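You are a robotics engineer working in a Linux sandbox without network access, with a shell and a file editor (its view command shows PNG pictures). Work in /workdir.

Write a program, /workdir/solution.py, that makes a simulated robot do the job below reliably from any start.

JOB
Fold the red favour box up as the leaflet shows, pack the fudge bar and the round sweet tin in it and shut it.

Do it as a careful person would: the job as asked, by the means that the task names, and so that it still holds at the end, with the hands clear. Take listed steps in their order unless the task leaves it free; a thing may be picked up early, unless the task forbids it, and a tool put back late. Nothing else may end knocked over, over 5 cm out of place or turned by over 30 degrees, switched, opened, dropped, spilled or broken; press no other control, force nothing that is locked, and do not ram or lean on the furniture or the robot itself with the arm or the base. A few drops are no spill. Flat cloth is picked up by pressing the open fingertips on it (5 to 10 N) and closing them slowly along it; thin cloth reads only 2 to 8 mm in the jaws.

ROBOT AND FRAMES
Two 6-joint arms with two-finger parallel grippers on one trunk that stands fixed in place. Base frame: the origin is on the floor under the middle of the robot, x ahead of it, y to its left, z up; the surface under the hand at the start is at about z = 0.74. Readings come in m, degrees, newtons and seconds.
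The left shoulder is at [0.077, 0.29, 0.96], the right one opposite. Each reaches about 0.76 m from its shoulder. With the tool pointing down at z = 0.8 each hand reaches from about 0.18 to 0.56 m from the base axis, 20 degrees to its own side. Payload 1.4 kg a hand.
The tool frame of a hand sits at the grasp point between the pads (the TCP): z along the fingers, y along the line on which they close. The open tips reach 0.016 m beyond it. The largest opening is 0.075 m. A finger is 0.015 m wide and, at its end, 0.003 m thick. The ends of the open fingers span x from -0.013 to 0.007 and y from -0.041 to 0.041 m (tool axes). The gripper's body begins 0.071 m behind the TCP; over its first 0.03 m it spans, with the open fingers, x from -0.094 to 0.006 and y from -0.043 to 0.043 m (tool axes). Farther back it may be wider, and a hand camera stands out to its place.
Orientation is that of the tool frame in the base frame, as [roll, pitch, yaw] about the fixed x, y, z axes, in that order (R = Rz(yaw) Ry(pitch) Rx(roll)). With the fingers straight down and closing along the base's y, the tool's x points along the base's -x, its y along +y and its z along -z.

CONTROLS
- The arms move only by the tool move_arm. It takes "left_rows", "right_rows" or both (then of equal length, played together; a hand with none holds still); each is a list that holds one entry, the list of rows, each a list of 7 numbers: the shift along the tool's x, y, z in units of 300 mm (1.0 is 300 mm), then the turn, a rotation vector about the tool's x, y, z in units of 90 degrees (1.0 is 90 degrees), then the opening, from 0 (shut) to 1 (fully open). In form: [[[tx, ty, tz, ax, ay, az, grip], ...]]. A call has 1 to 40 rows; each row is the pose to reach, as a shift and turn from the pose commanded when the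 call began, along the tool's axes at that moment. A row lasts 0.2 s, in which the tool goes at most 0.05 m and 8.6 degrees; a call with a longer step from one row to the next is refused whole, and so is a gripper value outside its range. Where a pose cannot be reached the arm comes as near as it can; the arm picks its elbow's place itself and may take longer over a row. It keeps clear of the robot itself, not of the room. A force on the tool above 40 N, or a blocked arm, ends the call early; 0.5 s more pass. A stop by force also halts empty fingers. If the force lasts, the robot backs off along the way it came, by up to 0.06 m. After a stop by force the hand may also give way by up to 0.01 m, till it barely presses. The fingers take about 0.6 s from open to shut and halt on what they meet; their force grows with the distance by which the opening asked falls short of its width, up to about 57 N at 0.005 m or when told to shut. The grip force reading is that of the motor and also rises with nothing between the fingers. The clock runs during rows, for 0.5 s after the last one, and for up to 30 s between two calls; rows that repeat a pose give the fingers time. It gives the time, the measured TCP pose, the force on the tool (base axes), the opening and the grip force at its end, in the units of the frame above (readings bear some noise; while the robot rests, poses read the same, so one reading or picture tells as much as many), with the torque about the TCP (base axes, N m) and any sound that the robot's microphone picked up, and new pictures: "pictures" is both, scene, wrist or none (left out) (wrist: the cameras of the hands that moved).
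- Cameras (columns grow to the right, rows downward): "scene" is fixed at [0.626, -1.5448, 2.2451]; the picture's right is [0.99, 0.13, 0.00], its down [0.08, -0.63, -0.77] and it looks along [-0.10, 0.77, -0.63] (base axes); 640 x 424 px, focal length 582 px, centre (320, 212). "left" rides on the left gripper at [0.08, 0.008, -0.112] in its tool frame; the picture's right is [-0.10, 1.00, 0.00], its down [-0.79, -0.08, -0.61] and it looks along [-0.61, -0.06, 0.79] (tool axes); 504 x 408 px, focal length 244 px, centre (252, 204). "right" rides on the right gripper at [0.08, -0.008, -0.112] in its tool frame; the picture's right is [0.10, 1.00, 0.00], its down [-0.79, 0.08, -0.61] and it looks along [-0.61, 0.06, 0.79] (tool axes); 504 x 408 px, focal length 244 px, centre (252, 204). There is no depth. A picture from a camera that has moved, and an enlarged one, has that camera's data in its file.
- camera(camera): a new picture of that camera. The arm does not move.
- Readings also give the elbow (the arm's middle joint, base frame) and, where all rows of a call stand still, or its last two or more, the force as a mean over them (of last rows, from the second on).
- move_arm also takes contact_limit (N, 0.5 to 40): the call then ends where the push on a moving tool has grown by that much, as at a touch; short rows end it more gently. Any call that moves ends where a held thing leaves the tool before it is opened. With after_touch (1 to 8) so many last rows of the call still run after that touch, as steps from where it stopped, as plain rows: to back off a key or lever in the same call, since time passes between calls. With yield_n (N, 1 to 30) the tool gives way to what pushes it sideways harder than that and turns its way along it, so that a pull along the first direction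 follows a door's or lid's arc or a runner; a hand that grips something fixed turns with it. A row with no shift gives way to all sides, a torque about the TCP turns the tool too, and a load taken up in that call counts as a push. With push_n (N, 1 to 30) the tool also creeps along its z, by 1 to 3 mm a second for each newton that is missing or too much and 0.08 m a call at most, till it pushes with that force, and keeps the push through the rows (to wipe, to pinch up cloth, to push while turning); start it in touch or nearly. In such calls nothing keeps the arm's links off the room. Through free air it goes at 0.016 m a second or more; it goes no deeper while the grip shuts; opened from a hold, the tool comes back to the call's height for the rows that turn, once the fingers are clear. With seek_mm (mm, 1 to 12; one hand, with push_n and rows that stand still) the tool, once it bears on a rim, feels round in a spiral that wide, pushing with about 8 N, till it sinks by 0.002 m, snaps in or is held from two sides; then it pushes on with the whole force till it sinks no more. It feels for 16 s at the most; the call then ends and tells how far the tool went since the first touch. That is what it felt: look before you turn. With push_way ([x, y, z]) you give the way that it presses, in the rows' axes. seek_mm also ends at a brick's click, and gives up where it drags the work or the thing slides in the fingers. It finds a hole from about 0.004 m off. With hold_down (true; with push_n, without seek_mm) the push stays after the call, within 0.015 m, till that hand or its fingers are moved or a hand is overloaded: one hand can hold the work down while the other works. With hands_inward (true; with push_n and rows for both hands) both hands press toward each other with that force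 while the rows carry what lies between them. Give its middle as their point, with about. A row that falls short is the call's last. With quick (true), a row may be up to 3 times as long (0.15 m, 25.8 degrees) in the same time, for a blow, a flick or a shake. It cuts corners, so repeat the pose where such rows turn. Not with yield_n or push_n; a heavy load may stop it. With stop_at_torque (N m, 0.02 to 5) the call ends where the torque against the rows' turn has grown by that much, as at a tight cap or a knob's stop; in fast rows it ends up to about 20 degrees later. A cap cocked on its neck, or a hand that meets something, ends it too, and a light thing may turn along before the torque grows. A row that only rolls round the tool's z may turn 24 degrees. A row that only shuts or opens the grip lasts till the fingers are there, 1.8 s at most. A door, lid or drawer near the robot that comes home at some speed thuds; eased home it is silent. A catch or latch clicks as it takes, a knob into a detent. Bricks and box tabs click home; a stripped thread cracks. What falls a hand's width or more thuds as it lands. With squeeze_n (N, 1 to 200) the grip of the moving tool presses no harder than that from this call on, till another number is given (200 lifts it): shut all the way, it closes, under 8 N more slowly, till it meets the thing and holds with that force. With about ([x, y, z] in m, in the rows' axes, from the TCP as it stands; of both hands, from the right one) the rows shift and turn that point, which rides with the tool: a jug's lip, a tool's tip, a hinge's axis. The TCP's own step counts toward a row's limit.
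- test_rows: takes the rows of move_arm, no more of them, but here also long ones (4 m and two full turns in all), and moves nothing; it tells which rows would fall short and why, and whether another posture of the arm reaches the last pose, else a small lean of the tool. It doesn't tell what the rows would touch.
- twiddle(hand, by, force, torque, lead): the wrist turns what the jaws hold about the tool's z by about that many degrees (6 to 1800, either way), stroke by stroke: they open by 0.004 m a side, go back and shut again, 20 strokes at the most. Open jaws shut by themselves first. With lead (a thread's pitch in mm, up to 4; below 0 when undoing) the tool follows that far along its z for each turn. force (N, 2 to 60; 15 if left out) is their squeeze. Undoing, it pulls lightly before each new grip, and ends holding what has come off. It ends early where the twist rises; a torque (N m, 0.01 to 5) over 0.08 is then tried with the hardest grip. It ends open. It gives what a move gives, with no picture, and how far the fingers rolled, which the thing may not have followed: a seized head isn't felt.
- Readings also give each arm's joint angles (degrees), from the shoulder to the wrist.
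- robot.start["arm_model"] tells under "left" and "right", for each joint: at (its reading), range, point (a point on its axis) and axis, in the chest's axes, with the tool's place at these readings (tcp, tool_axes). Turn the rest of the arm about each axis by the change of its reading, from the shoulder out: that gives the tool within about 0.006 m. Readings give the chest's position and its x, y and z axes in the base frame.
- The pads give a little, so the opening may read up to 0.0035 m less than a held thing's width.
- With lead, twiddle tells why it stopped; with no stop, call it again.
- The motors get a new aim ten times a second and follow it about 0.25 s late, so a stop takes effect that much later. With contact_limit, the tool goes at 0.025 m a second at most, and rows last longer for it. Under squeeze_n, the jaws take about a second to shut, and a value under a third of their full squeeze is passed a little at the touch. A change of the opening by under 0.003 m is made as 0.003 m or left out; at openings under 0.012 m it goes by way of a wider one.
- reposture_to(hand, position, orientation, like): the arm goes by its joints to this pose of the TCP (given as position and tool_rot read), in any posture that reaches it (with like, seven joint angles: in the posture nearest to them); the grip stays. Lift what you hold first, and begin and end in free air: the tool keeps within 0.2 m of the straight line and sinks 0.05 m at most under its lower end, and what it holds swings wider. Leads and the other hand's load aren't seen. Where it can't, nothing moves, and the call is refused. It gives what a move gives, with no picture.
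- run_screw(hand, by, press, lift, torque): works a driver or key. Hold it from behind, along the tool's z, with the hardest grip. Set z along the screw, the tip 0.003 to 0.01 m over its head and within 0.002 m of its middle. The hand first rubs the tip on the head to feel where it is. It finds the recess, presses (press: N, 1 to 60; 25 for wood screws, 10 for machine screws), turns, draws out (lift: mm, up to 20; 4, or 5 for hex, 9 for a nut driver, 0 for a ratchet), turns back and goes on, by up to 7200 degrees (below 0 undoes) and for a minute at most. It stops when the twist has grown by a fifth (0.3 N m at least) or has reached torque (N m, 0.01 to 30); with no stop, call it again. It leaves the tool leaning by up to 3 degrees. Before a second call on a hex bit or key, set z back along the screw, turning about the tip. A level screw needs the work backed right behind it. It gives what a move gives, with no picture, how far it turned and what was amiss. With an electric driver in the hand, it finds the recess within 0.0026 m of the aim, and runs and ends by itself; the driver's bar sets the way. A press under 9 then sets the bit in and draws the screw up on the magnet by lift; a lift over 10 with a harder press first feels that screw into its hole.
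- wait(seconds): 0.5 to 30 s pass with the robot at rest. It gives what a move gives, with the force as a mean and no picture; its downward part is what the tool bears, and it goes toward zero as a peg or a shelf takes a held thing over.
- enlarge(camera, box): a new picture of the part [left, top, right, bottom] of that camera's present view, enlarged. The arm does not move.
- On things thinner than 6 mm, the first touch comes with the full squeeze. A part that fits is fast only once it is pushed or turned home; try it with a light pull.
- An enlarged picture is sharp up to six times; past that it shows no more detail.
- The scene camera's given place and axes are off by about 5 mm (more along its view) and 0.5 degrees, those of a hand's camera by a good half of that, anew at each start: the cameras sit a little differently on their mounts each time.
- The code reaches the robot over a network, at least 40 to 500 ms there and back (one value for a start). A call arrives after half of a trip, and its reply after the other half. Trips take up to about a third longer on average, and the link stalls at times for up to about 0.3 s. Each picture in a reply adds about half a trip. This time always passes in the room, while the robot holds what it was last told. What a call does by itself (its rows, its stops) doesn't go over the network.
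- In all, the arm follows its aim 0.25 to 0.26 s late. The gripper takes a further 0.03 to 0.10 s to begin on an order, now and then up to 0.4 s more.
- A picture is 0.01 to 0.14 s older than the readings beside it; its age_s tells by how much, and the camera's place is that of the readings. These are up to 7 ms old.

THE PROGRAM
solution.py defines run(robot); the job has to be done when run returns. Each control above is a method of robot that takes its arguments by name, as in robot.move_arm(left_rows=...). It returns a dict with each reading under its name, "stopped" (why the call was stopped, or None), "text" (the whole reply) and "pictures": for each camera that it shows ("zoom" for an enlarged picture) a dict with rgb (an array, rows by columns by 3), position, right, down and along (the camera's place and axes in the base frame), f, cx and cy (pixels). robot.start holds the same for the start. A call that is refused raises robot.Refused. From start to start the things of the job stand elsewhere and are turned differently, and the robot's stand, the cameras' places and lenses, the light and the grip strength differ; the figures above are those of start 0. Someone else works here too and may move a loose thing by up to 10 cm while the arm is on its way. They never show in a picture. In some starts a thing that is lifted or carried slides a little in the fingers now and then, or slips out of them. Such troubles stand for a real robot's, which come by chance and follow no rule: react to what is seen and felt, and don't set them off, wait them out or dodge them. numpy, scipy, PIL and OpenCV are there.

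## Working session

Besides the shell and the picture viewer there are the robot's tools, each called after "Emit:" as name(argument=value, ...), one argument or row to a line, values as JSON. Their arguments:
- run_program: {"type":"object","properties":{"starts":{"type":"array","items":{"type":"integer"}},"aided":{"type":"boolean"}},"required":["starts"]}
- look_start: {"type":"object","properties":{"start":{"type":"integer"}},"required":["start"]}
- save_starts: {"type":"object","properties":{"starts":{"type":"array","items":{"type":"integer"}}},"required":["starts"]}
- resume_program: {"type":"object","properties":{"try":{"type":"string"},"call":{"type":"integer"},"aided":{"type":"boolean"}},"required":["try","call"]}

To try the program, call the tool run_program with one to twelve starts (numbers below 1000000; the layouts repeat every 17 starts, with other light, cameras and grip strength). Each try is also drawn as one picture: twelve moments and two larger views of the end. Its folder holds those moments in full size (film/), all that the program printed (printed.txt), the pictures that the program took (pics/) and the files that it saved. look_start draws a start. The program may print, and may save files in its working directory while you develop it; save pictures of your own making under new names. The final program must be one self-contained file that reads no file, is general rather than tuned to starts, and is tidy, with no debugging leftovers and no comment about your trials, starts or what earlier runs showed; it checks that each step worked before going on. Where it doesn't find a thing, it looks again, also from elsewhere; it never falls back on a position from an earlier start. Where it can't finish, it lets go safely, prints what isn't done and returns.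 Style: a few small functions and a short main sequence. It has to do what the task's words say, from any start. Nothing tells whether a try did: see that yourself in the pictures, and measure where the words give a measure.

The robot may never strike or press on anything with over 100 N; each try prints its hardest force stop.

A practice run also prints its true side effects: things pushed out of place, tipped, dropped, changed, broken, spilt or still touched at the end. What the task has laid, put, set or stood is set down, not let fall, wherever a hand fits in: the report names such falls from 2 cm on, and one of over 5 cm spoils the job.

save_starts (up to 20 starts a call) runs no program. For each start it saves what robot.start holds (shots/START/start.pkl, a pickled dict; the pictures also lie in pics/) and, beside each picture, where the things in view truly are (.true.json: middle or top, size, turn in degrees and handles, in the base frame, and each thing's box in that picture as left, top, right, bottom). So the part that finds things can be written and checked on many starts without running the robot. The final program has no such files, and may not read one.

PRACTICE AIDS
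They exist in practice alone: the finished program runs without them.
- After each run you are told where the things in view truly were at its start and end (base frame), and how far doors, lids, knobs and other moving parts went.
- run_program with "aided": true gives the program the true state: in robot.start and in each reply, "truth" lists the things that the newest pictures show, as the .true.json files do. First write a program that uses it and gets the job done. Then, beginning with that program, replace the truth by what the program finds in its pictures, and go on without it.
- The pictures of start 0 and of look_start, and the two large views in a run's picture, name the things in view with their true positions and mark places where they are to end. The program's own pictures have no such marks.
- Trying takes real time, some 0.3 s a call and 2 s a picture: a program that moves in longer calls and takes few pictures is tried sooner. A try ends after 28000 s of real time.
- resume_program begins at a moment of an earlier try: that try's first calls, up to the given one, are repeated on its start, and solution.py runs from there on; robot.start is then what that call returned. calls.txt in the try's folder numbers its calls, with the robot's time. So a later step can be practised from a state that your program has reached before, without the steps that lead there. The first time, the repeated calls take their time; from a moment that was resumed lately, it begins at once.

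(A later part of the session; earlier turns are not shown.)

```bash
cd /workdir/dev; cat > src/d_room.py <<'EOF'
# ---------------------------------------------------------------- seeing the table and the goods

class Room:
    def gap(self, points):
        return points[:, 2] - TABLE


EOF
cat > src/e_rig.py <<'EOF'
# ---------------------------------------------------------------- the robot as a whole

SIGHT = np.array([0, -sin(15), cos(15)])


def camera_of(picture):
    axes = Rotation.from_matrix(np.stack([picture["right"], picture["down"], picture["along"]], 1))
    return pose(picture["position"], axes.as_rotvec(degrees=True))


def slot(crease):
    return ANGLES.start + CREASES.index(crease)


class Rig:
    """The robot with its two arms and what it knows of the box and the room."""

    def __init__(self, robot):
        self.robot, self.readings, self.clicks = robot, dict(robot.start), 0
        self.left, self.right = self.arms = Arm(self, "left"), Arm(self, "right")
        mounts = {camera: camera_of(picture) for camera, picture in robot.start["pictures"].items()}
        self.tracker = Tracker(mounts | {arm.hand: inv(arm.reading()) @ mounts[arm.hand] for arm in self.arms})
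        self.known, self.bent = dict.fromkeys(CREASES, 0), set()
        self.room = Room()

    def call(self, control, **arguments):
        reply = getattr(self.robot, control)(**arguments)
        self.readings.update(reply)
        self.clicks += str(reply.get("heard")).count("click")
        return reply

    @property
    def box(self):
        return on_table(*self.tracker.state[[0, 1, 5]])

    def angle(self, crease):
        return self.tracker.state[slot(crease)]

    def panels(self, angles=None, moved=np.eye(4)):
        """The poses of the panels as they are, or as they would be with some creases at other angles."""
        return panel_poses(moved @ self.box, [(angles or {}).get(crease, self.angle(crease)) for crease in CREASES])

    def hinge(self, crease):
        """The crease's frame: x along it, y over the unfolded panel, z the way that it folds."""
        return self.panels()[PANELS[crease].parent] @ PANELS[crease].hinge

    def expect_box(self, T):
        self.tracker.state[[0, 1, 5]] = *T[:2, 3], turn_of(T)[2]

    def expect(self, angles):
        """Note that these creases are being bent and should come to rest near these angles."""
        for crease, angle in angles.items():
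            self.known.pop(crease, None)
            self.bent.add(crease)
            self.tracker.state[slot(crease)] = angle

    def view(self, camera, span=0.32):
        if camera == "scene":
            whole = self.robot.start["pictures"][camera]
            x, y, z = apply(inv(self.tracker.mounts[camera]) @ self.box, (0, 0.05, 0.06))
            corners = np.array([(x - span, y - 0.75 * span), (x + span, y + 0.75 * span)]) * whole["f"] / z
            window = (corners + (whole["cx"], whole["cy"])).clip(0, whole["rgb"].shape[1::-1])
            picture = self.call("enlarge", camera=camera, box=window.astype(int).ravel().tolist())["pictures"]["zoom"]
        else:
            picture = self.call("camera", camera=camera)["pictures"][camera]
        view = View(camera, picture, {arm.hand: (arm.joints, arm.width) for arm in self.arms})
        self.tracker.hide_robot(view)
        return view

    def look(self, views=None, ranges=((0.015, 5), (0.14, 45))):
        """Find the box and the angles of its creases anew."""
        views, tracker = views or [self.view(camera) for camera in ("scene", "left", "right")], self.tracker
        tracker.reset([0, 1, 5], (0.015, 0.015, 4))
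        tracker.reset([2, 3, 4], (0.0004, 0.2, 0.15), (TABLE + CARD / 2, 0, 0))
        for crease in CREASES:
            tracker.reset([slot(crease)], 1 if crease in self.known else 5, self.known.get(crease))
        for arm in self.arms:
            tracker.reset(JITTER[arm.hand], JITTER_SPREAD * (6 if arm.has_box or norm(arm.preload) > 2 else 1), 0)
        for far, turn in ranges:
            guess = tracker.search(views, tracker.state, far, turn)
            for crease in sorted(self.bent, key=slot):
                guess = tracker.scan(views, guess, crease)
            state, doubt, due, found = tracker.fit(views, guess, (30, 20, 12, 6, 3, 3)[2 * (far < 0.2):])
            if found.sum() > 0.5 * due.sum() + 20:
                tracker.state, tracker.doubt, self.bent = state, doubt, set()
                return views
        raise Failed("the box is not to be seen")


def watch(arm, place, target, roll=None):
    """Take the open hand to this place, with its camera on the target and, if given, its wrist at this roll."""
    poses = tips_at(place)
    sights = unit(apply(inv(poses @ arm.rig.tracker.mounts[arm.hand]), target))
    fit = sights @ SIGHT > cos(15)
    if roll is not None:
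        fit &= abs(joints_for(arm.hand, poses)[:, 5] - roll) < 15
    arm.begin(Step(poses[fit], JAWS))


def stand_by(arm):
    """Take the hand out of the other's way, to where it sees the box."""
    box = arm.rig.box
    watch(arm, (0.3, box[1, 3] - 0.04 - 0.24 * arm.side, 0.98), apply(box, (0, 0.02, 0.04)))


def approach(arm, *steps):
    """Plan these steps, go to the first, look again, and return them all as they now lie."""
    rig, before = arm.rig, arm.rig.box
    steps = arm.plan(*steps)
    arm.travel(steps[0])
    rig.look()
    if norm(apply(rig.box, PANELS["floor"].outline) - apply(before, PANELS["floor"].outline), axis=1).max() > 0.012:
        raise Failed("the box has moved")
    return [step._replace(pose=rig.box @ inv(before) @ step.pose) for step in steps]


def find_blank(rig):
    """Find the flat box, and learn each arm's errors from several views of it."""
    for arm in rig.arms:
        arm.synchronise()
    rig.expect_box(on_table(0.35, 0, 0))
    rig.look([rig.view(camera, 0.7) for camera in ("scene", "left", "right")], [(0.35, 180)])
    for arm in rig.arms:
        stand_by(arm)
    for arm in (rig.right, rig.left):
        for roll in (-55, 0, 55):
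            middle = apply(rig.box, 0.04 * Y)
            place = middle + 0.13 * spin(Z, -roll)[:3, :3] @ unit((FOOT[arm.hand] - middle) * (1, 1, 0))
            watch(arm, np.maximum(place, (0.27, -1, TABLE + 0.14)), middle, roll)
            rig.look()
        stand_by(arm)


EOF
cat > src/f_handling.py <<'EOF'
# ---------------------------------------------------------------- handling card

def rest_after(angle):
    """Where a crease comes to rest once it has been bent this far."""
    return 0.6 * (angle - 22)


def resistance(rig, crease, angle):
    """The torque that it takes to hold a crease at this angle."""
    corners = apply(inv(PANELS[crease].hinge), PANELS[crease].outline)
    length = np.ptp(corners[abs(corners[:, 1]) < 1e-4, 0])
    return 4.5 * length * np.radians(np.clip(angle - rig.angle(crease) + 4, 0, 20))


def pushing(rig, panel, at, angles=None, push=0, off=0):
    """The shut fingertips on, or `off` mm from, a panel's outer face, at this place of the flat blank (mm)."""
    panels = rig.panels(angles)
    return Step(tips_at(apply(panels[panel], mm(*at, -1.4 - off))), force=push * panels[panel][:3, 2], panels=panels)


def clamping(rig, panel, at, angles=None, jaws=0, back=0):
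    """The jaws round a panel, with the tips at this place of the flat blank (mm) or drawn back from it."""
    panels = rig.panels(angles)
    poses = panels[panel] @ tips_at(mm(*at, 0), closing_along(Z)) @ pose(-back * Z)
    return Step(poses, jaws, panels=panels, touching=True, holding=True)


def one_finger(place, toward, jaws, force, panels, tolerance=0):
    """One fingertip of the open jaws at this place and the other one in this direction."""
    attitudes = closing_along(toward, tolerance)
    poses = tips_at(place, attitudes) @ pose(np.outer(np.sign(attitudes[:, :3, 1] @ toward) * jaws / 2, Y))
    return Step(poses, jaws, force, panels=panels, touching=not tolerance)


def require(rig, crease, least):
    if rig.angle(crease) < least:
        raise Failed(f"the {crease} is not folded far enough")


def settle(arm):
    """The front wall lies between the pads: move the box and the wall to match."""
    rig = arm.rig
    if not 0.001 < arm.width < 0.005:
        raise Failed(f"the {arm.hand} hand has not got the front wall")
    hinge = rig.hinge("front wall")
    tool = inv(hinge) @ arm.tool
    normal, along = tool[:3, 1] * np.sign(tool[1, 1]), tool[0, 3] * X
    shift = pose(along + (tool[:3, 3] - along) @ normal / normal[1] * Y, bearing(-normal[0], normal[1]) * Z)
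    if "front wall" not in rig.known:
        rig.expect_box(hinge @ shift @ pose(-along) @ inv(hinge) @ rig.box)
        rig.tracker.state[slot("front wall")] = 90 + np.degrees(np.arcsin(normal[2]))
    arm.preload, arm.aim, arm.has_box = arm.preload + arm.aim - arm.joints, arm.joints, True


def bend_front(arm, *stops):
    """Turn the held front wall to each of these angles, pressing down with the force given for it."""
    rig, hinge = arm.rig, arm.rig.hinge("front wall")
    grasp = inv(hinge @ spin(X, rig.angle("front wall"))) @ arm.goal
    arm.move(*(Step(hinge @ spin(X, angle) @ grasp, force=-down * Z) for angle, down in stops))
    rig.tracker.state[slot("front wall")] = stops[-1][0]


def let_go(arm):
    """Open the jaws and draw the hand back along its fingers."""
    if arm.has_box:
        tool, arm.has_box = arm.tool, False
        arm.move(Step(tool), Step(tool, 0.04), Step(tool @ pose(-0.055 * Z), 0.04))


def hold(arm):
    """Have this hand, and this alone, hold the box by its own end of the front wall."""
    rig = arm.rig
    if arm.has_box:
        return
    if arm.other.has_box:
        let_go(arm.other)
    stand_by(arm.other)
    rig.look()
    grip = clamping(rig, "front wall", (55 * arm.side, -98), jaws=0.04)
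    leans = bearing(*(-grip.pose[:, :3, 2] @ grip.panels["front wall"][:3, :2] * (arm.side, -1)).T)
    grip = grip._replace(pose=grip.pose[abs(leans - 30) < 7])
    above, grip = approach(arm, grip._replace(pose=grip.pose @ pose(-0.06 * Z)), grip)
    arm.move(above, grip, Step(grip.pose))
    settle(arm)
    bend_front(arm, (rig.angle("front wall"), 12))


def carry(arm, place):
    """Slide the held box to this pose."""
    rig = arm.rig
    for _ in range(3):
        miss = inv(rig.box) @ place
        if norm(miss[:3, 3]) < 0.012 and norm(turn_of(miss)) < 4:
            return
        grasp = inv(rig.box) @ arm.goal
        arm.move(*(Step(blend(rig.box, place, share) @ grasp) for share in (0, 0.33, 0.67, 1)), pace=0.015)
        rig.expect_box(place)
        settle(arm)
        bend_front(arm, (rig.angle("front wall"), 12))
        rig.look()
    raise Failed("the box does not follow the hand")


def sweep(arm, crease, at, far):
    """Fold a panel over to this angle with the shut fingertips, and let it spring back."""
    rig, start, rest = arm.rig, arm.rig.angle(crease), rest_after(far)
    lever = apply(inv(PANELS[crease].hinge), mm(*at, 0))[1]
    steps = [pushing(rig, crease, at, {crease: angle}, resistance(rig, crease, angle) / lever)
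             for angle in np.linspace(start, far, 2 + int((far - start) / 22))]
    steps += [pushing(rig, crease, at, {crease: (far + rest) / 2}, off=3), pushing(rig, crease, at, {crease: rest}, off=10)]
    steps = approach(arm, pushing(rig, crease, at, off=15), *steps)
    rig.expect({crease: rest})
    arm.move(*steps)
    rig.look()


def twist(arm, crease, at, far):
    """Take a panel in the jaws and turn it about its crease to this angle, which spares the panel that bears it."""
    rig, rest = arm.rig, rest_after(far) + 4
    angles = [*np.linspace(rig.angle(crease), far, 6), (far + rest) / 2, rest]
    steps = [clamping(rig, crease, at, jaws=0.04, back=back) for back in (0.05, 0)]
    steps += [clamping(rig, crease, at, {crease: angle}) for angle in angles]
    steps += [clamping(rig, crease, at, {crease: rest}, 0.03, back) for back in (0, 0.055)]
    steps = approach(arm, *steps)
    arm.move(*steps[:3])
    if not 0.001 < arm.width < 0.005:
        arm.move(*steps[1::-1])
        raise Failed(f"the {arm.hand} hand has not got the {crease}")
    rig.expect({crease: rest})
    arm.move(*steps[3:])
    rig.look()


def lever_up(arm, steps, rests):
    """The holding hand tips the box, the other slips under a flap, and once the box is down again pushes the flap up."""
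    rig, holder = arm.rig, arm.other
    beside_flap, under, *steps = approach(arm, *steps)
    edge, tilt = (0.245, 8) if rig.angle(f"{holder.hand} outer wall") < 20 else (0.108, 12)
    pivot, level = rig.box @ pose(holder.side * edge * X), holder.goal
    holder.move(Step(pose(0.002 * Z) @ pivot @ spin(Y, holder.side * tilt) @ inv(pivot) @ level))
    arm.move(beside_flap, under, pace=0.012)
    holder.move(Step(level), Step(level, force=-15 * Z))
    rig.expect(rests)
    arm.move(*steps, pace=0.012)
    rig.look()


EOF
cat > src/g_folding.py <<'EOF'
# ---------------------------------------------------------------- the leaflet's steps

SLANT = unit(np.array([-32.0, 0, -33]))


def ratchet_front(arm):
    """One finger pins the floor by the front crease; the other drags the wall's rim up as the hand rolls."""
    def pinch(roll, width, jaws, down=0, above=0):
        pad = np.array([0.004, width / 2, TIP])
        hand = pose(mm(-60, -5, 1.4 + above), roll * X) @ hand_at((0, 0, 0), (-sin(15), 0, -cos(15)), X, pad)
        return Step(arm.rig.hinge("front wall") @ hand, jaws, -down * Z, pad - 0.0075 * Y * (roll < 0))

    approach(arm, pinch(-1.6, JAWS, JAWS, above=50))
    arm.move(pinch(-1.6, JAWS, JAWS, above=6))
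    arm.trim()
    arm.move(pinch(-1.6, JAWS, JAWS), pinch(-1.6, JAWS, JAWS, 22))
    arm.move(pinch(-1.6, 0.069, 0.049, 22), squeeze_n=14)
    arm.move(*[pinch(roll, arm.width, 0.049, 20) for roll in (5, 25, 47)])
    arm.move(pinch(47, JAWS, JAWS, 8), pinch(47, JAWS, JAWS), pinch(-1.6, JAWS, JAWS, above=50), squeeze_n=200)
    arm.rig.expect({"front wall": max(15, arm.rig.angle("front wall") + 7)})
    arm.rig.look()


def scoop_front(arm):
    """Get one finger under the lifted front wall and close the jaws on it."""
    def scoop(height, out, jaws, above=0):
        hand = pose(mm(0, out, above), -15 * X) @ hand_at(mm(-60, 0, height), (-sin(15), 0, -cos(15)), X)
        return Step(arm.rig.hinge("front wall") @ hand, jaws)

    arm.travel(scoop(14, 28, JAWS, 50))
    arm.move(scoop(14, 28, JAWS))
    arm.rig.expect({"front wall": 35})
    arm.move(scoop(14, 30, 0.045), scoop(28, 0, 0), scoop(28, 0, 0), pace=0.008)
    settle(arm)


def fold_front_wall(rig):
    arm = rig.left
    for _ in range(4):
        if rig.angle("front wall") < 19:
            ratchet_front(arm)
    require(rig, "front wall", 16)
    scoop_front(arm)
    bend_front(arm, (90, 3), (115, 5), (143, 12))
    rig.call("wait", seconds=2)
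    bend_front(arm, (110, 0), (82, 0))
    settle(arm)
    rig.look()


def fold_back_wall(rig, arm):
    crease, ear = "back wall", f"{arm.hand} back ear"
    hold(arm.other)
    steps = [Step(tips_at(apply(rig.box, mm(x * arm.side, 110, 14))), panels=rig.panels(angles))
             for x, angles in ((190, None), (86, {crease: 28, ear: 55}))]
    for angle in (35, 55, 75, 95, 110, 125):
        push = resistance(rig, crease, angle) / 0.052
        step = pushing(rig, crease, (86 * arm.side, 119), {crease: angle, ear: 70 - angle / 2}, push)
        steps.append(step._replace(force=step.force - 0.5 * push * step.panels[crease][:3, 1]))
    steps += [pushing(rig, crease, (86 * arm.side, 119), {crease: angle, ear: 30}, off=off) for angle, off in ((95, 3), (65, 10))]
    steps.append(pushing(rig, crease, (180 * arm.side, 119), {crease: 60, ear: 20}, off=15))
    lever_up(arm, steps, {crease: 58, ear: 15})
    require(rig, crease, 45)


def fold_ears(arm, far, least):
    for end, y in (("back", 102), ("front", -92)):
        ear = f"{arm.hand} {end} ear"
        if arm.rig.angle(ear) < least + 3:
            hold(arm.other)
            sweep(arm, ear, (155 * arm.side, y), far)
            require(arm.rig, ear, least)


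def flap(arm, outer, top, inner):
    """The angles of the three creases of a side flap, and of the ears that it pushes in."""
    ears = {f"{arm.hand} {end} ear": 90 for end in ("front", "back") if outer > 70}
    return {f"{arm.hand} outer wall": outer, f"{arm.hand} wall top": top, f"{arm.hand} inner wall": inner} | ears


def raise_flap(arm):
    rig = arm.rig
    hold(arm.other)
    if "front wall" not in rig.known:
        bend_front(arm.other, (75, 8))
    steps = [Step(tips_at(apply(rig.box, mm(x * arm.side, 0, z))), panels=rig.panels(flap(arm, *angles)))
             for x, z, angles in ((268, 14, (0, 0, 0)), (192, 14, (30, 4, 3)), (188, 40, (34, 8, 7)))]
    steps += [pushing(rig, f"{arm.hand} inner wall", (x * arm.side, 0), flap(arm, *angles), push, off)
              for x, angles, push, off in ((200, (42, 6, 5), 1, 0), (203, (60, 7, 6), 1.5, 0), (205, (78, 8, 7), 2, 0),
                                           (205, (96, 10, 8), 2.5, 0), (205, (70, 3, 2), 0, 0), (205, (42, 0, 0), 0, 8))]
    lever_up(arm, steps, flap(arm, 45, 3, 2))
    require(rig, f"{arm.hand} outer wall", 28)


def prop_walls(arm):
    """Stand the front and the back wall upright by pressing down their left ears with the fingers' slanted edges."""
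    rig = arm.rig

    def ear(end, angle, push=0, above=0):
        """The place to press with the wall at this angle, and the force there, in the box frame."""
        sign, x = (1, -132) if end == "back" else (-1, -139)
        place = apply(inv(rig.box) @ rig.panels({f"{end} wall": angle})[f"left {end} ear"], mm(x, sign * 127.5, 0))
        radial = unit((place - mm(0, sign * 66.5, 0)) * (0, 1, 1))
        turning = sign * np.cross(X, radial) * resistance(rig, f"{end} wall", angle) / 0.068
        return place + above * Z, (push > 0) * turning - push * radial

    def span(back, front=None):
        front = front or (back[0] + mm(0, -80, 16), np.zeros(3))
        across, share = (back[0] - front[0])[1:], norm(back[1]) / (norm(back[1]) + norm(front[1]) + 1e-9)
        jaws = min(JAWS, norm(across) - 0.006)
        hand = hand_at((0, 0, 0), (sin(50), 0, -cos(50)), X, mm(-30, -3, -11) - jaws / 2 * Y)
        return Step(rig.box @ pose(back[0], bearing(*across[::-1]) * X) @ hand, jaws, rig.box[:3, :3] @ (back[1] + front[1]),
                    mm(-30, 0, -11) + jaws * (0.5 - share) * Y)

    approach(arm, span(ear("back", rig.angle("back wall"), above=0.02)))
    arm.trim()
    back, front, kept = rig.angle("back wall"), rig.angle("front wall"), (ear("back", 92)[0], np.array([0, 2, -15]))
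    arm.move(*(span(ear("back", *stop)) for stop in ((back, 0, 0.003), (back, 10), (back / 2 + 46, 12), (93, 14))), pace=0.005)
    steps = [span(kept, ear("front", *stop)) for stop in ((front, 0, 0.004), (front, 9), (front / 2 + 46, 11), (93, 12))]
    arm.move(*steps, steps[-1]._replace(force=-30 * Z, point=mm(-30, 0, -11)), pace=0.005)
    rig.expect({"front wall": 89, "back wall": 90})
    rig.look()
    require(rig, "front wall", 83)
    require(rig, "back wall", 83)


def roll_flap(arm):
    """The leading finger rolls the inner wall over the ears while the other backs the outer wall; then the jaws nip both."""
    rig, inner, out = arm.rig, f"{arm.hand} inner wall", arm.side * arm.rig.box[:3, 0]
    now, steps = [rig.angle(crease) for crease in flap(arm, 0, 0, 0)], []
    for x, off, angles, jaws, inward, down, tolerance in (
            (216, 12, now, 0, 0, 0, 70), (214, 0, (58, 10, 8), 0.02, 2, 0, 60), (213, 0, (78, 20, 12), 0.06, 2, 1, 45),
            (212, 0, (91, 50, 12), JAWS, 2, 2, 30), (211, 0, (91, 76, 13), JAWS, 2, 3, 20),
            (212, 0, (91, 95, 25), JAWS, 1, 3, 0), (214, 0, (90, 95, 48), 0.058, 0, 3, 0)):
        panels = rig.panels(flap(arm, *np.maximum(angles, now)))
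        place = apply(panels[inner], mm(x * arm.side, 0, -1.4 - off))
        steps.append(one_finger(place, out, jaws, -inward * out - down * Z, panels, tolerance))
    for x, z, angle, jaws, down in ((80, 18, 62, 0.034, 3), (100, 12, 90, 0.01, 0)):
        place = apply(rig.box, mm(x * arm.side, 0, z))
        steps.append(one_finger(place, out, jaws, -down * Z, rig.panels(flap(arm, 90, 90, angle))))
    steps = approach(arm, *steps)
    nip = steps[-1].pose
    rig.expect(flap(arm, 90, 70, 108))
    arm.move(*steps, Step(nip), Step(nip), pace=0.012)
    nipped = arm.width
    arm.move(Step(nip, 0.04), Step(pose(0.06 * Z) @ nip, 0.04))
    if not 0.006 < nipped < 0.0105:
        raise Failed(f"the {inner} has not gone over the ears")


def seat_tabs(arm):
    """Stroke the double wall down in a light grip, which sinks its tabs, and press its top flat with the slanted edges."""
    rig, box = arm.rig, arm.rig.box
    attitudes = closing_along(box[:3, 0])
    grips = tips_at(apply(box, mm(104.7 * arm.side, -10, 42)), attitudes[attitudes[:, 2, 2] < -cos(40)])
    grip = arm.begin(Step(pose(0.04 * Z) @ grips, 0.04), Step(grips, 0.01, -10 * Z, touching=True, holding=True))[0].pose
    arm.move(Step(grip, 0.03), Step(grip), squeeze_n=7)
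    arm.move(Step(grip, 0, -12 * Z), Step(grip, 0, -24 * Z), Step(pose(-0.005 * Z) @ grip, 0, -27 * Z))
    arm.move(Step(arm.tool), Step(arm.tool, 0.03), Step(pose(0.04 * Z) @ grip, 0.03), squeeze_n=200)
    slants, edge = ATTITUDES[:, :3, :3] @ SLANT @ box[:3, :3], mm(-18, 0, 1)
    attitudes = ATTITUDES[(arm.side * slants[:, 0] > 0.5) & (abs(slants[:, 2] - 0.15) < 0.15)]
    tops = pose(apply(box, mm(101 * arm.side, 0, 68))) @ attitudes @ pose(-edge)
    above, top = approach(arm, Step(pose(0.02 * Z) @ tops), Step(tops, 0, -10 * Z, edge, touching=True, holding=True))
    arm.trim()
    arm.move(top._replace(force=-5 * Z), top, top._replace(force=-22 * Z))
    arm.move(Step(arm.tool), above)


def lock_side(arm):
    rig, clicks = arm.rig, arm.rig.clicks
    roll_flap(arm)
    rig.known |= flap(arm, 90, 90, 90) | {"front wall": 90, "back wall": 90}
    rig.bent.clear()
    for _ in range(3):
        seat_tabs(arm)
        if rig.clicks >= clicks + 2:
            return
    raise Failed(f"the {arm.hand} tabs have not clicked home")


def fold_wing(arm):
    rig, wing = arm.rig, f"{arm.hand} lid wing"
    hold(arm.other)
    if rig.angle(wing) < 30:
        twist(arm, wing, (130 * arm.side, 205), 98)
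    sweep(arm, wing, (141 * arm.side, 195), 178)
    require(rig, wing, 80)


def fold_tuck(rig):
    hold(rig.left)
    twist(rig.right, "tuck flap", (72, 297), 108)
    require(rig, "tuck flap", 40)


def closing_force(rig, place, torque, radial):
    """The force at this place that turns the lid with this torque and also pushes toward its hinge."""
    arm = (apply(inv(rig.box), place) - mm(0, 66.5, 65)) * (0, 1, 1)
    return rig.box[:3, :3] @ (np.cross(X, arm) * torque / (arm @ arm) - radial * unit(arm)) * (radial > 0)


def lower_lid(arm):
    """Bend the lid forward, so that it rests low enough for the jaws to span its tuck flap."""
    rig, at, tuck = arm.rig, (0, 277), arm.rig.angle("tuck flap")
    steps = [pushing(rig, "tuck flap", at, off=15)]
    for lid, give, radial in ((0, 3, 3), (12, 8, 4), (25, 6, 3), (35, 4, 2), (45, 4, 2), (54, 4, 2)):
        step = pushing(rig, "tuck flap", at, {"lid": max(lid, rig.angle("lid")), "tuck flap": tuck + give})
        steps.append(step._replace(force=closing_force(rig, apply(step.pose[0], TIP * Z), 0.35, radial)))
    steps += [pushing(rig, "tuck flap", at, {"lid": lid}, off=off) for lid, off in ((40, 0), (25, 3), (20, 15))]
    steps = approach(arm, *steps)
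    rig.expect({"lid": 28})
    arm.move(*steps, pace=0.012)
    rig.look()
    require(rig, "lid", 15)


def brace(arm):
    """Stand the shut fingers on the table behind the box, with their flank against the top of the back wall."""
    rig, back, fingers = arm.rig, arm.rig.box[:3, 1], BALL_SIDE != 0
    poses = tips_at(-CARD / 2 * Z)
    balls = apply(poses, BALL_CENTRE[fingers]) - np.outer(BALL_RADIUS[fingers], Y)
    flanks = balls[np.arange(len(poses)), (balls[..., 1] + (balls[..., 2] > 0.066)).argmin(1)]
    poses[:, :2, 3] += mm(10, 66) - flanks[:, :2]
    poses = rig.box @ poses[(flanks[:, 2] > 0.04) & (apply(poses, TIP * Z)[:, 1] > 0.076)]
    stand, = arm.plan(Step(poses, 0, -10 * Z, panels=rig.panels(moved=pose(-0.01 * back)), touching=True))
    *near, stand = approach(arm, *(stand._replace(pose=pose(out * back + up * Z) @ stand.pose, force=0 * Z)
                                   for out, up in ((0.02, 0.02), (0.008, 0.006), (0, 0.005), (0, 0))))
    arm.move(*near)
    arm.trim()
    arm.move(stand, stand._replace(force=-18 * Z))
    return near[0]


def shut_lid(rig):
    """One finger curls the tuck flap in while the other holds the lid's edge; they lead it into the box and press it home."""
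    arm, tuck = rig.right, rig.angle("tuck flap")

    def cage(lid, tuck, radial, jaws, slope, off=0):
        panels = rig.panels({"lid": lid, "tuck flap": tuck})
        place = apply(panels["tuck flap"], mm(20, 292.7, -1.4 - off))
        toward = rig.box[:3, :3] @ (0, cos(slope), sin(slope))
        return one_finger(place, toward, jaws, closing_force(rig, place, 0.2, radial), panels)

    def press(lid, tuck, down, jaws, slope, off=0):
        panels = rig.panels({"lid": lid, "tuck flap": tuck})
        toward = rig.box[:3, :3] @ (0, -cos(slope), -sin(slope))
        return one_finger(apply(panels["lid"], mm(20, 224, -1.4 - off)), toward, jaws, -down * Z, panels)

    if rig.angle("lid") < 20:
        lower_lid(arm)
    lid = rig.angle("lid")
    steps = [cage(*row) for row in ((lid, tuck, 0, 0.05, 35, 15), (lid, tuck, 1, 0.05, 35), (38, tuck + 8, 2, 0.05, 25),
                                    (41, 85, 6, 0.05, 25), (43, 105, 7, 0.042, 25), CAGES)]
    steps += [press(*row) for row in ((75, 101, 3, 0.045, 22), (78, 98, 3, 0.055, 5), (90, 90, 5, 0.06, 0),
                                      (90, 90, 14, 0.06, 0), (90, 90, 0, 0.06, 0), (90, 90, 0, 0.06, 0, 40))]
    steps = approach(arm, *steps)
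    arm.move(*steps[:3], pace=0.008)
    rig.expect({"lid": 38, "tuck flap": tuck + 8})
    clear = brace(rig.left)
    arm.move(*steps[3:5], pace=0.008)
    arm.trim()
    rig.expect({"lid": 90, "tuck flap": 90})
    arm.move(*steps[5:12], pace=0.008)
    arm.move(*steps[12:])
    rig.left.move(Step(rig.left.tool), clear)


EOF
python3 - <<'EOF'
g=open('src/a_geom.py').read()
g=g.replace('''def unit(v):''','''def mm(*lengths):
    return np.array(lengths) / 1000


def unit(v):''').replace('''def turn_of(T):''','''def on_table(x, y, yaw):
    """The box's pose, or an array of poses, with its floor on the table."""
    return pose(np.stack([x, y, 0 * x + TABLE + CARD / 2], -1)) @ spin(Z, yaw)


def turn_of(T):''').replace("hinge = pose(np.array([*at, 0]) / 1000)","hinge = pose(mm(*at, 0))")
open('src/a_geom.py','w').write(g)
exec(g)
o=[]
for l,t,n,v in((45,126,8,28),(58,126,8,32),(73,118,8,36)):
    P=panel_poses(np.eye(4),[{'back wall':90,'lid':l,'tuck flap':t}.get(c,0) for c in CREASES]);d=apply(P['lid'],mm(0,260.7-v,-1.4))-apply(P['tuck flap'],mm(0,292.7,-1.4))
    o.append(str((l,t,n,round(float(norm(d)),3),round(bearing(d[2],d[1])))))
print(o)
s=open('src/g_folding.py').read().replace('CAGES',o[0]+',\n'+' '*36+', '.join(o[1:]));open('src/g_folding.py','w').write(s)
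EOF
```

```text
['(45, 126, 8, 0.03, 25)', '(58, 126, 8, 0.032, 31)', '(73, 118, 8, 0.038, 37)']
```

```bash
cd /workdir/dev; cat > dry.py <<'EOF'
from base import *
import time,types
class Mock:
    def __init__(s): s.start=util.start(15)
    def wait(s,**k): return {}
LOG=[]
def put(arm,q,w):
    T=link_poses(arm.hand,q)[-1];r=arm.rig.readings;arm.aim=q;arm.jaws=w
    r[arm.hand+'_position']=T[:3,3];r[arm.hand+'_tool_rot']=Rotation.from_matrix(T[:3,:3]).as_euler('xyz',degrees=True);r[arm.hand+'_gripper_width']=max(w,WID[0])
WID=[.0028]
def _move(arm,*steps,**k):
    for s in steps:
        q,c=arm.strain(s);c=c[:,0]
        if s.panels is None:
            c[1]=0;b=hull(link_poses(arm.hand,q[0]),s.jaws);c[2]=300*(((BALL_MARGIN-(norm(b-b.clip(*BEAM),axis=1)-BALL_RADIUS))/.022).max().clip(0))**4
        LOG.append((sys._getframe(1).f_code.co_name,c,q[0]));put(arm,q[0],s.jaws)
Arm.move=_move;Arm.travel=lambda a,s:put(a,a.solve(s.pose),s.jaws);Arm.trim=lambda a:0;Rig.look=lambda r,*a:0
def rig_at(p,**ang):
    rig=Rig(MOCK);rig.expect_box(on_table(*p));LOG.clear();WID[0]=.0028
    for c in CREASES:
        a=''.join(w[0] for w in c.split())
        if a in ang:
            rig.expect({c:ang[a]})
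            if ang[a]==90:rig.known[c]=90
    for a in rig.arms: put(a,joints_for(a.hand,hand_at((.3,p[1]-.04-.3*a.side,.98),-Z,-X)),JAWS)
    return rig
MOCK=Mock()
W=dict(fw=76,bw=55);E=dict(W,rfe=74,rbe=74,lfe=74,lbe=74);R=dict(E,fw=90,bw=90,rfe=90,rbe=90,row=90,rwt=90,riw=90);F=dict(R,lfe=90,lbe=90,low=90,lwt=90,liw=90);G=dict(F,llw=88,rlw=88,tf=53)
def front(p): r=rig_at(p);fold_front_wall(r)
def backR(p): r=rig_at(p,fw=80);fold_back_wall(r,r.right)
def backL(p): r=rig_at(p,fw=80);fold_back_wall(r,r.left)
def earsL(p): r=rig_at(p,**W);fold_ears(r.left,148,60)
def earsR(p): r=rig_at(p,**W);fold_ears(r.right,148,60)
def raiseR(p): r=rig_at(p,**E);raise_flap(r.right)
def lockR(p): r=rig_at(p,**E,row=45);prop_walls(r.left);WID[0]=.0086;roll_flap(r.right);r.expect(flap(r.right,90,90,90));seat_tabs(r.right)
def ears2(p): r=rig_at(p,**R);fold_ears(r.left,174,80)
def raiseL(p): r=rig_at(p,**R);raise_flap(r.left)
def lockL(p): r=rig_at(p,**R,low=45);hold(r.right);WID[0]=.0086;roll_flap(r.left);r.expect(flap(r.left,90,90,90));seat_tabs(r.left)
def wingL(p): r=rig_at(p,**F);fold_wing(r.left)
def wingR(p): r=rig_at(p,**F,llw=88);fold_wing(r.right)
def tuck(p): r=rig_at(p,**F,llw=88,rlw=88);fold_tuck(r)
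def shut(p): r=rig_at(p,**G);shut_lid(r)
def cost(f,p):
    try: f(p)
    except Failed as e: return 9999
    return min(9999,max(c.sum() for n,c,q in LOG))
def detail(f,p):
    try: f(p)
    except Failed as e: print(e)
    print(f.__name__,p,*[f'{i}{n[:4]}:'+''.join(f'{k}{v:.0f}' for k,v in zip('jch',c) if v>8) for i,(n,c,q) in enumerate(LOG) if c.max()>8])
EOF
python3 - <<'EOF'
from dry import *
B=(.38,.23,-90);C=(.42,.19,-90)
print(len(ATTITUDES),len(BALL_RADIUS))
for f,p in[(front,(.346,.249,-38)),(backL,(.36,.235,-50)),(backL,B),(backR,B),(earsL,B),(earsR,B),(raiseR,B),(lockR,B),(ears2,B),(raiseL,B),(lockL,B),(wingL,C),(wingR,C),(tuck,C),(shut,(.42,.17,-52))]:
    t=time.time();detail(f,p);print('   ',round(time.time()-t,1))
EOF
```

```text
3132 92
front (0.346, 0.249, -38)
    0.1Traceback (most recent call last):
  File "<stdin>", line 5, in <module>
  File "/workdir/dev/dry.py", line 48, in detail
    try: f(p)
         ~^^^
  File "/workdir/dev/dry.py", line 31, in backL
    def backL(p): r=rig_at(p,fw=80);fold_back_wall(r,r.left)
                                    ~~~~~~~~~~~~~~^^^^^^^^^^
  File "/workdir/dev/src/g_folding.py", line 53, in fold_back_wall
    hold(arm.other)
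    ~~~~^^^^^^^^^^^
  File "/workdir/dev/src/f_handling.py", line 82, in hold
    above, grip = approach(arm, grip._replace(pose=grip.pose @ pose(-0.06 * Z)), grip)
                  ~~~~~~~~^^^^^^^^^^^^^^^^^^^^^^^^^^^^^^^^^^^^^^^^^^^^^^^^^^^^^^^^^^^^
  File "/workdir/dev/src/e_rig.py", line 109, in approach
    steps = arm.plan(*steps)
  File "/workdir/dev/src/c_motion.py", line 174, in plan
    ways[~np.eye(len(good), dtype=bool)] = np.inf
    ~~~~^^^^^^^^^^^^^^^^^^^^^^^^^^^^^^^^
IndexError: boolean index did not match indexed array along axis 1; size of axis is 1 but size of corresponding boolean axis is 8
```

```bash
cd /workdir/dev; python3 - <<'EOF'
s=open('src/c_motion.py').read()
s=s.replace('''            if step.holding:
                ways[~np.eye(len(good), dtype=bool)] = np.inf''','''            if step.holding and trail:
                ways[good[:, None] != trail[-1][1]] = np.inf''')
open('src/c_motion.py','w').write(s)
EOF
cat > t.py <<'EOF'
from dry import *
B=(.38,.23,-90);C=(.42,.19,-90)
for f,p in[(front,(.346,.249,-38)),(backL,(.36,.235,-50)),(backL,B),(backR,B),(earsL,B),(earsR,B),(raiseR,B),(lockR,B),(ears2,B),(raiseL,B),(lockL,B),(wingL,C),(wingR,C),(tuck,C),(shut,(.42,.17,-52))]:
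    t=time.time();detail(f,p);print('   ',round(time.time()-t,1))
EOF
python3 t.py
```

```text
front (0.346, 0.249, -38)
    0.1
backL (0.36, 0.235, -50) 6leve:c61 9leve:c18 10leve:c66 11leve:c17
    1.3
backL (0.38, 0.23, -90) 6leve:c60 9leve:c20 10leve:c30 11leve:c50 12leve:c45 15leve:c32 16leve:j9c81
    1.2
backR (0.38, 0.23, -90) 6leve:c60 9leve:c23 10leve:c19 11leve:c37 12leve:c34 15leve:j14
    0.8
earsL (0.38, 0.23, -90) 4swee:c29 7swee:c20
    2.5
earsR (0.38, 0.23, -90) 6swee:c13
    1.8
raiseR (0.38, 0.23, -90)
    0.9
lockR (0.38, 0.23, -90) 16roll:c12
    0.3
ears2 (0.38, 0.23, -90)
    2.1
raiseL (0.38, 0.23, -90)
    1.1
lockL (0.38, 0.23, -90) 11roll:c18
    0.3
wingL (0.42, 0.19, -90) 4twis:j59 10twis:c11 11twis:c38
    1.1
wingR (0.42, 0.19, -90)
    0.9
tuck (0.42, 0.19, -90)
    0.1
shut (0.42, 0.17, -52) 18shut:h22 19shut:h26 20shut:h34
    0.9
```

```bash
cd /workdir/dev; grep -h "bw:" ../runs/02[6789]_start15/log.txt | sed 's/err.*F/F/; s/w[0-9.]*\/[0-9]*//' | cut -c1-110 | head -70
```

```text
55 5 l tip -70 199 49 F -3 4 -2  [353 242 -0 -57 0] bw:7 l:5 llw:46 
57 10 l tip -75 61 172 F -2 3 -1  [354 243 -0 -58 0] bw:80 l:8 llw:22 
59 12 l tip -78 56 169 F -3 5 -3  [352 242 1 -56 0] bw:94 l:3 llw:6 
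60 13 l tip -79 51 167 F -8 2 10  [352 241 -0 -56 0] bw:98 l:-2 
62 14 l tip -80 47 160 F -10 1 23  [352 241 -0 -56 0] bw:100 l:-5 
66 17 l tip -78 85 168 F 2 -2 0  [359 241 1 -54 0] bw:84 l:4 
67 18 l tip -78 94 167 F 1 -2 0  [355 238 -0 -52 0] bw:72 l:2 llw:12 
MARK back 67 t=123 [355 238 -0 -52 0] fw:79 bw:72 l:2 llw:12
MARK redo 69 t=124 [353 238 -0 -50 0] fw:78 bw:72 llw:12
71 closed l tip -3 -73 29 F -1 -1 2  [353 238 -0 -50 0] bw:57 
settle [353.  237.4] -50.4 78 [353 238 -0 -50 0] fw:78 bw:57 llw:12
settle [357.4 242.5] -49.4 88 [359 244 -0 -49 0] fw:88 bw:55 llw:12
73 carried l tip -27 -41 30 F 2 1 2  [379 236 1 -88 0] bw:53 l:0 
MARK toB 76 t=143 [380 236 -0 -89 0] fw:79 bw:53 llw:12
80 swept l tip -72 59 49 F -1 1 1  [381 236 -0 -89 0] bw:40 lbe:-2 
84 swept l tip -71 -48 41 F -2 1 0  [394 239 -0 -96 0] fw:92 bw:44 lfe:2 
91 hold l tip -41 -7 0 F -1 1 16  [423 239 -0 -107 0] fw:79 bw:46 
93 swept r tip 70 73 50 F 5 -4 1  [424 239 -0 -107 0] bw:35 rbe:-2 
MARK ears 102 t=224 [433 248 1 -104 0] fw:70 bw:35 rfe:64 lfe:3 llw:12
settle [433.  248.1] -103.9 70 [433 248 1 -103 0] fw:69 bw:35 rfe:64 lfe:3 llw:12
settle [438.9 246.1] -104.3 88 [440 247 -0 -104 0] fw:87 bw:36 rfe:64 lfe:3 llw:12
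MARK hl 105 t=231 [440 247 -0 -104 0] fw:87 bw:36 rfe:64 lfe:3 llw:12
MARK redo 69 t=125 [353 238 -0 -49 0] fw:79 bw:72 llw:14
73 4 l tip -90 55 51 F -1 4 -1  [353 239 1 -49 0] bw:112 l:0 llw:18 
76 7 l tip -87 27 33 F -3 6 13  [350 236 -0 -48 0] bw:140 rbe:-5 lbe:-5 
77 9 l tip -89 86 53 F 1 3 -1  [350 236 1 -48 0] bw:77 rbe:-1 lbe:-1 
MARK over 81 t=150 [349 234 1 -48 0] fw:78 bw:68 llw:18
settle [348.5 234.3] -48.2 79 [349 235 -0 -48 0] fw:78 bw:67 llw:18
84 carried l tip -33 -29 28 F 1 -1 0  [379 238 1 -89 0] bw:64 
MARK toB 87 t=165 [378 238 -0 -89 0] fw:78 bw:64 llw:18
91 swept l tip -75 49 46 F 0 -1 3  [378 238 -0 -89 0] bw:71 lbe:133 
93  l tip -126 46 52 F -1 2 -1  [378 238 -0 -89 0] bw:61 lbe:75 
104 swept r tip 75 56 47 F -2 2 -1  [399 235 -0 -97 0] bw:56 rbe:129 
MARK ears 113 t=247 [399 235 -0 -97 0] fw:71 bw:55 rfe:66 rbe:64 lfe:5 lbe:66 llw:18
settle [397.8 235.1] -97.1 71 [399 236 1 -97 0] fw:70 bw:55 rfe:66 rbe:64 lfe:5 lbe:66 llw:18
MARK hl 115 t=254 [399 236 1 -97 0] fw:70 bw:55 rfe:66 rbe:64 lfe:5 lbe:66 llw:18
131 9 r tip 90 -5 74 F 9 0 14  [396 232 -0 -96 0] bw:58 rbe:104 rwt:36 riw:39 
137 11 r tip 85 4 62 F 8 -7 37  [396 232 -0 -96 0] bw:60 rbe:106 rwt:26 riw:59 
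MARK fing 90 t=173 [378 238 -0 -89 0] fw:78 bw:64 llw:18
96  l tip -126 44 55 F 0 1 -2  [378 238 -0 -89 0] bw:61 lbe:76 
109  r tip 127 44 50 F -1 2 -3  [378 237 -0 -89 0] bw:57 rbe:74 
MARK ears 116 t=264 [378 237 -0 -89 0] fw:70 bw:57 rfe:75 rbe:74 lfe:74 lbe:73 llw:18
settle [376.3 237.1] -88.9 70 [378 238 1 -89 0] fw:69 bw:57 rfe:75 rbe:74 lfe:74 lbe:73 llw:18
MARK rr 127 t=288 [376 237 -0 -89 0] fw:69 bw:58 rfe:75 rbe:74 row:45 lfe:74 lbe:73 llw:18
```

```bash
cd /workdir/dev; cat > ed.py <<'EOF'
"""edit helpers: fn(file,text) replaces/adds top-level defs or methods by name; sub(file,a,b)"""
import re,glob
def path(f): return glob.glob(f'/workdir/dev/src/{f}_*.py')[0] if len(f)==1 else '/workdir/dev/'+f
def sub(f,a,b):
    s=open(path(f)).read();assert s.count(a)==1,(s.count(a),a);open(path(f),'w').write(s.replace(a,b))
def span(s,name,ind):
    m=re.search(rf'^{ind}(def|class) {name}\b',s,re.M);assert m,name
    e=re.compile(rf'\n+(?=^ {{0,{len(ind)}}}[^\s]|\Z)',re.M).search(s,m.end());return m.start(),e.start()
def fn(f,text,name=None):
    text=text.strip('\n');ind,_,nm=re.match(r'( *)(def|class) (\w+)',text).groups();s=open(path(f)).read();i,j=span(s,name or nm,ind);open(path(f),'w').write(s[:i]+text+s[j:])
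def rm(f,name,ind=''):
    s=open(path(f)).read();i,j=span(s,name,ind);open(path(f),'w').write(s[:i]+s[j:].lstrip('\n'))
def show(f,*names):
    s=open(path(f)).read()
    for n in names:
        ind=re.search(rf'^( *)(def|class) {n}\b',s,re.M)[1];i,j=span(s,n,ind);print(s[i:j])
EOF
python3 - <<'EOF'
from ed import *
sub('c',"good = np.sort(np.argsort(costs.sum(0))[:500])","good = np.flatnonzero(costs.sum(0) < IMPOSSIBLE)")
sub('c','''            total, before = ways.min(1) + costs.sum(0)[good], joints[good]
            trail.append((step, good, ways.argmin(1)))
        if total.min() >= IMPOSSIBLE:
            raise Failed(f"the {self.hand} hand cannot reach its work")
''','''            total, before = ways.min(1) + costs.sum(0)[good], joints[good]
            if not (total < IMPOSSIBLE).any():
                raise Failed(f"the {self.hand} hand cannot reach its work")
            trail.append((step, good, ways.argmin(1)))
''')
fn('f','''
def tip_up(arm, backward=0):
    """Tip the held box so that its far side, and with `backward` its back too, comes off the table."""
    edge, tilt = (0.245, 8) if arm.rig.angle(f"{arm.hand} outer wall") < 20 else (0.108, 12)
    pivot = arm.rig.box @ pose((arm.side * edge, -0.0665, 0))
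    arm.move(Step(pose(0.002 * Z) @ pivot @ spin(Y, arm.side * tilt) @ spin(X, backward) @ inv(pivot) @ arm.goal))


def pin(arm, at, *states):
    """Press the floor down at this place (mm), keeping clear of the panels in each of these states."""
    poses = tips_at(apply(arm.rig.box, mm(*at, 1.4)))
    steps = [Step(poses, 0, -10 * Z, panels=arm.rig.panels(angles), holding=True) for angles in states]
    down = arm.begin(Step(pose(0.035 * Z) @ poses), *steps)[0].pose
    arm.move(Step(down), Step(down, 0, -25 * Z))
''','lever_up')
fn('g','''
def fold_back_wall(rig):
    """The right fingers slip under the lid of the tipped box and, with the floor pinned down again, push it up and over."""
    def lid(angle, give=8):
        return {"back wall": angle, "lid": give, "right lid wing": 2 * give}

    hold(rig.left)
    steps = [Step(tips_at(apply(rig.box, mm(x, 215, 38))), panels=rig.panels(angles))
             for x, angles in ((175, None), (86, lid(12, 12)))]
    steps += [pushing(rig, "lid", (86, 215), lid(angle), 2.3) for angle in (25, 45, 65, 85, 100, 112, 122)]
    steps += [pushing(rig, "lid", (x, 215), lid(angle, 0), off=off) for x, angle, off in ((86, 95, 3), (86, 65, 10), (175, 60, 15))]
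    steps = approach(rig.right, *steps)
    tip_up(rig.left, backward=10)
    rig.right.move(*steps[:2], pace=0.012)
    set_down(rig.left)
    let_go(rig.left)
    pin(rig.left, (-82, -30), lid(90), lid(122))
    rig.expect({"back wall": 60})
    rig.right.move(*steps[2:], pace=0.015)
    rig.left.move(Step(rig.left.tool))
    rig.look()
    require(rig, "back wall", 48)
''')
sub('g','''    tip_up(rig.left, backward=10)
    rig.right.move(*steps[:2], pace=0.012)
    set_down(rig.left)
''','''    slip_under(rig.right, steps[:2], backward=10)
''')
fn('f','''
def slip_under(arm, steps, backward=0):
    """Make these steps while the other hand tips the box's far side, and with `backward` its back too, off the table."""
    holder, level = arm.other, arm.other.goal
    edge, tilt = (0.245, 8) if arm.rig.angle(f"{holder.hand} outer wall") < 20 else (0.108, 12)
    pivot = arm.rig.box @ pose((holder.side * edge, -0.0665, 0))
    holder.move(Step(pose(0.002 * Z) @ pivot @ spin(Y, holder.side * tilt) @ spin(X, backward) @ inv(pivot) @ level))
    arm.move(*steps, pace=0.012)
    holder.move(Step(level), Step(level, 0, -12 * Z))
''','tip_up')
sub('g','''    lever_up(arm, steps, flap(arm, 45, 3, 2))
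''','''    steps = approach(arm, *steps)
    slip_under(arm, steps[:2])
    rig.expect(flap(arm, 45, 3, 2))
    arm.move(*steps[2:], pace=0.012)
    rig.look()
''')
sub('g','''    if "front wall" not in rig.known:
        bend_front(arm.other, (75, 8))
''','')
sub('g','''    rig = arm.rig
    hold(arm.other)
''','''    rig = arm.rig
    hold(arm.other, 75)
''')
sub('g','''    for end, y in (("back", 102), ("front", -92)):''','''    for end, y, front in (("back", 102, 92), ("front", -92, 82)):''')
sub('g','''            hold(arm.other)
''','''            hold(arm.other, front)
''')
fn('f','''
def hold(arm, angle=82):
    """Have this hand alone hold the box by its own end of the front wall, and that wall, if still free, at this angle."""
    rig = arm.rig
    if not arm.has_box:
        let_go(arm.other)
        stand_by(arm.other)
        rig.look()
        grip = clamping(rig, "front wall", (55 * arm.side, -98), jaws=0.04)
        leans = bearing(*(-grip.pose[:, :3, 2] @ grip.panels["front wall"][:3, :2] * (arm.side, -1)).T)
        grip = grip._replace(pose=grip.pose[abs(leans - 30) < 7])
        above, grip = approach(arm, grip._replace(pose=grip.pose @ pose(-0.06 * Z)), grip)
        arm.move(above, grip, Step(grip.pose))
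        settle(arm)
    bend_front(arm, (rig.known.get("front wall", angle), 12))
''')
fn('g','''
def prop_walls(rig):
    """Stand the front and the back wall upright, and keep them so with the fingers' slanted edges on their left ears."""
    def bar(angle, push=0, above=0, raised=11):
        """One edge on the back ear, with its wall at this angle, and the other this far up over the front ear."""
        place = apply(inv(rig.box) @ rig.panels({"back wall": angle})["left back ear"], mm(-132, 127.5, 0))
        radial = unit((place - mm(0, 66.5, 0)) * (0, 1, 1))
        force = (push > 0) * np.cross(X, radial) * resistance(rig, "back wall", angle) / 0.068 - push * radial
        hand = pose(place + above * Z, -raised * X) @ hand_at((0, 0, 0), (sin(50), 0, -cos(50)), X, mm(-30, -40.5, -11))
        return Step(rig.box @ hand, JAWS, rig.box[:3, :3] @ force, mm(-30, -37.5, -11))

    arm = rig.left
    hold(rig.right, 91)
    approach(arm, bar(rig.angle("back wall"), above=0.02, raised=20))
    arm.trim()
    start = rig.angle("back wall")
    arm.move(bar(start, 0, 0.003, 20), bar(start, 10, 0, 20), bar(start / 2 + 46, 12), bar(93, 14), bar(92, 15, raised=0),
             bar(92, raised=0)._replace(force=-30 * Z, point=mm(-30, 0, -11)), pace=0.005)
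    let_go(rig.right)
    rig.expect({"front wall": 89, "back wall": 90})
    rig.look()
    require(rig, "front wall", 83)
    require(rig, "back wall", 83)
'''.replace(", raised=20","").replace(", 0.003, 20",", 0.003").replace("10, 0, 20)","10)"))
sub('dry.py',"prop_walls(r.left)","prop_walls(r)")
sub('dry.py',"def backR(p): r=rig_at(p,fw=80);fold_back_wall(r,r.right)\ndef backL(p): r=rig_at(p,fw=80);fold_back_wall(r,r.left)","def back(p): r=rig_at(p,fw=80);fold_back_wall(r)")
EOF
cat > t.py <<'EOF'
from dry import *
B=(.38,.23,-90)
for f,p in[(back,B),(back,(.36,.15,-80)),(lockR,B)]: detail(f,p)
EOF
python3 t.py
cat > map.py <<'EOF'
from dry import *
import itertools,multiprocessing as mp
XS=(.3,.34,.38,.42,.46);YS=(0,.08,.16,.22,.28);WS=(-105,-90,-75,-60,-45)
def job(a): return cost(globals()[a[0]],a[1:])
if __name__=='__main__':
    with mp.Pool(2) as P:
        for f in sys.argv[1:]:
            np.save(f'/tmp/map_{f}.npy',np.reshape(P.map(job,list(itertools.product([f],XS,YS,WS))),(5,5,5)))
EOF
nohup python3 map.py back lockR lockL raiseR raiseL tuck shut wingL wingR earsR earsL ears2 > /tmp/map.log 2>&1 &
```

```text
back (0.38, 0.23, -90) 6slip:c80 14fold:c49 15fold:c22 16fold:c22 22fold:c16
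back (0.36, 0.15, -80) 4slip:j12 6slip:c83 14fold:c28 15fold:c21 16fold:c58 21fold:c13 22fold:j35
lockR (0.38, 0.23, -90) 20roll:c12
```

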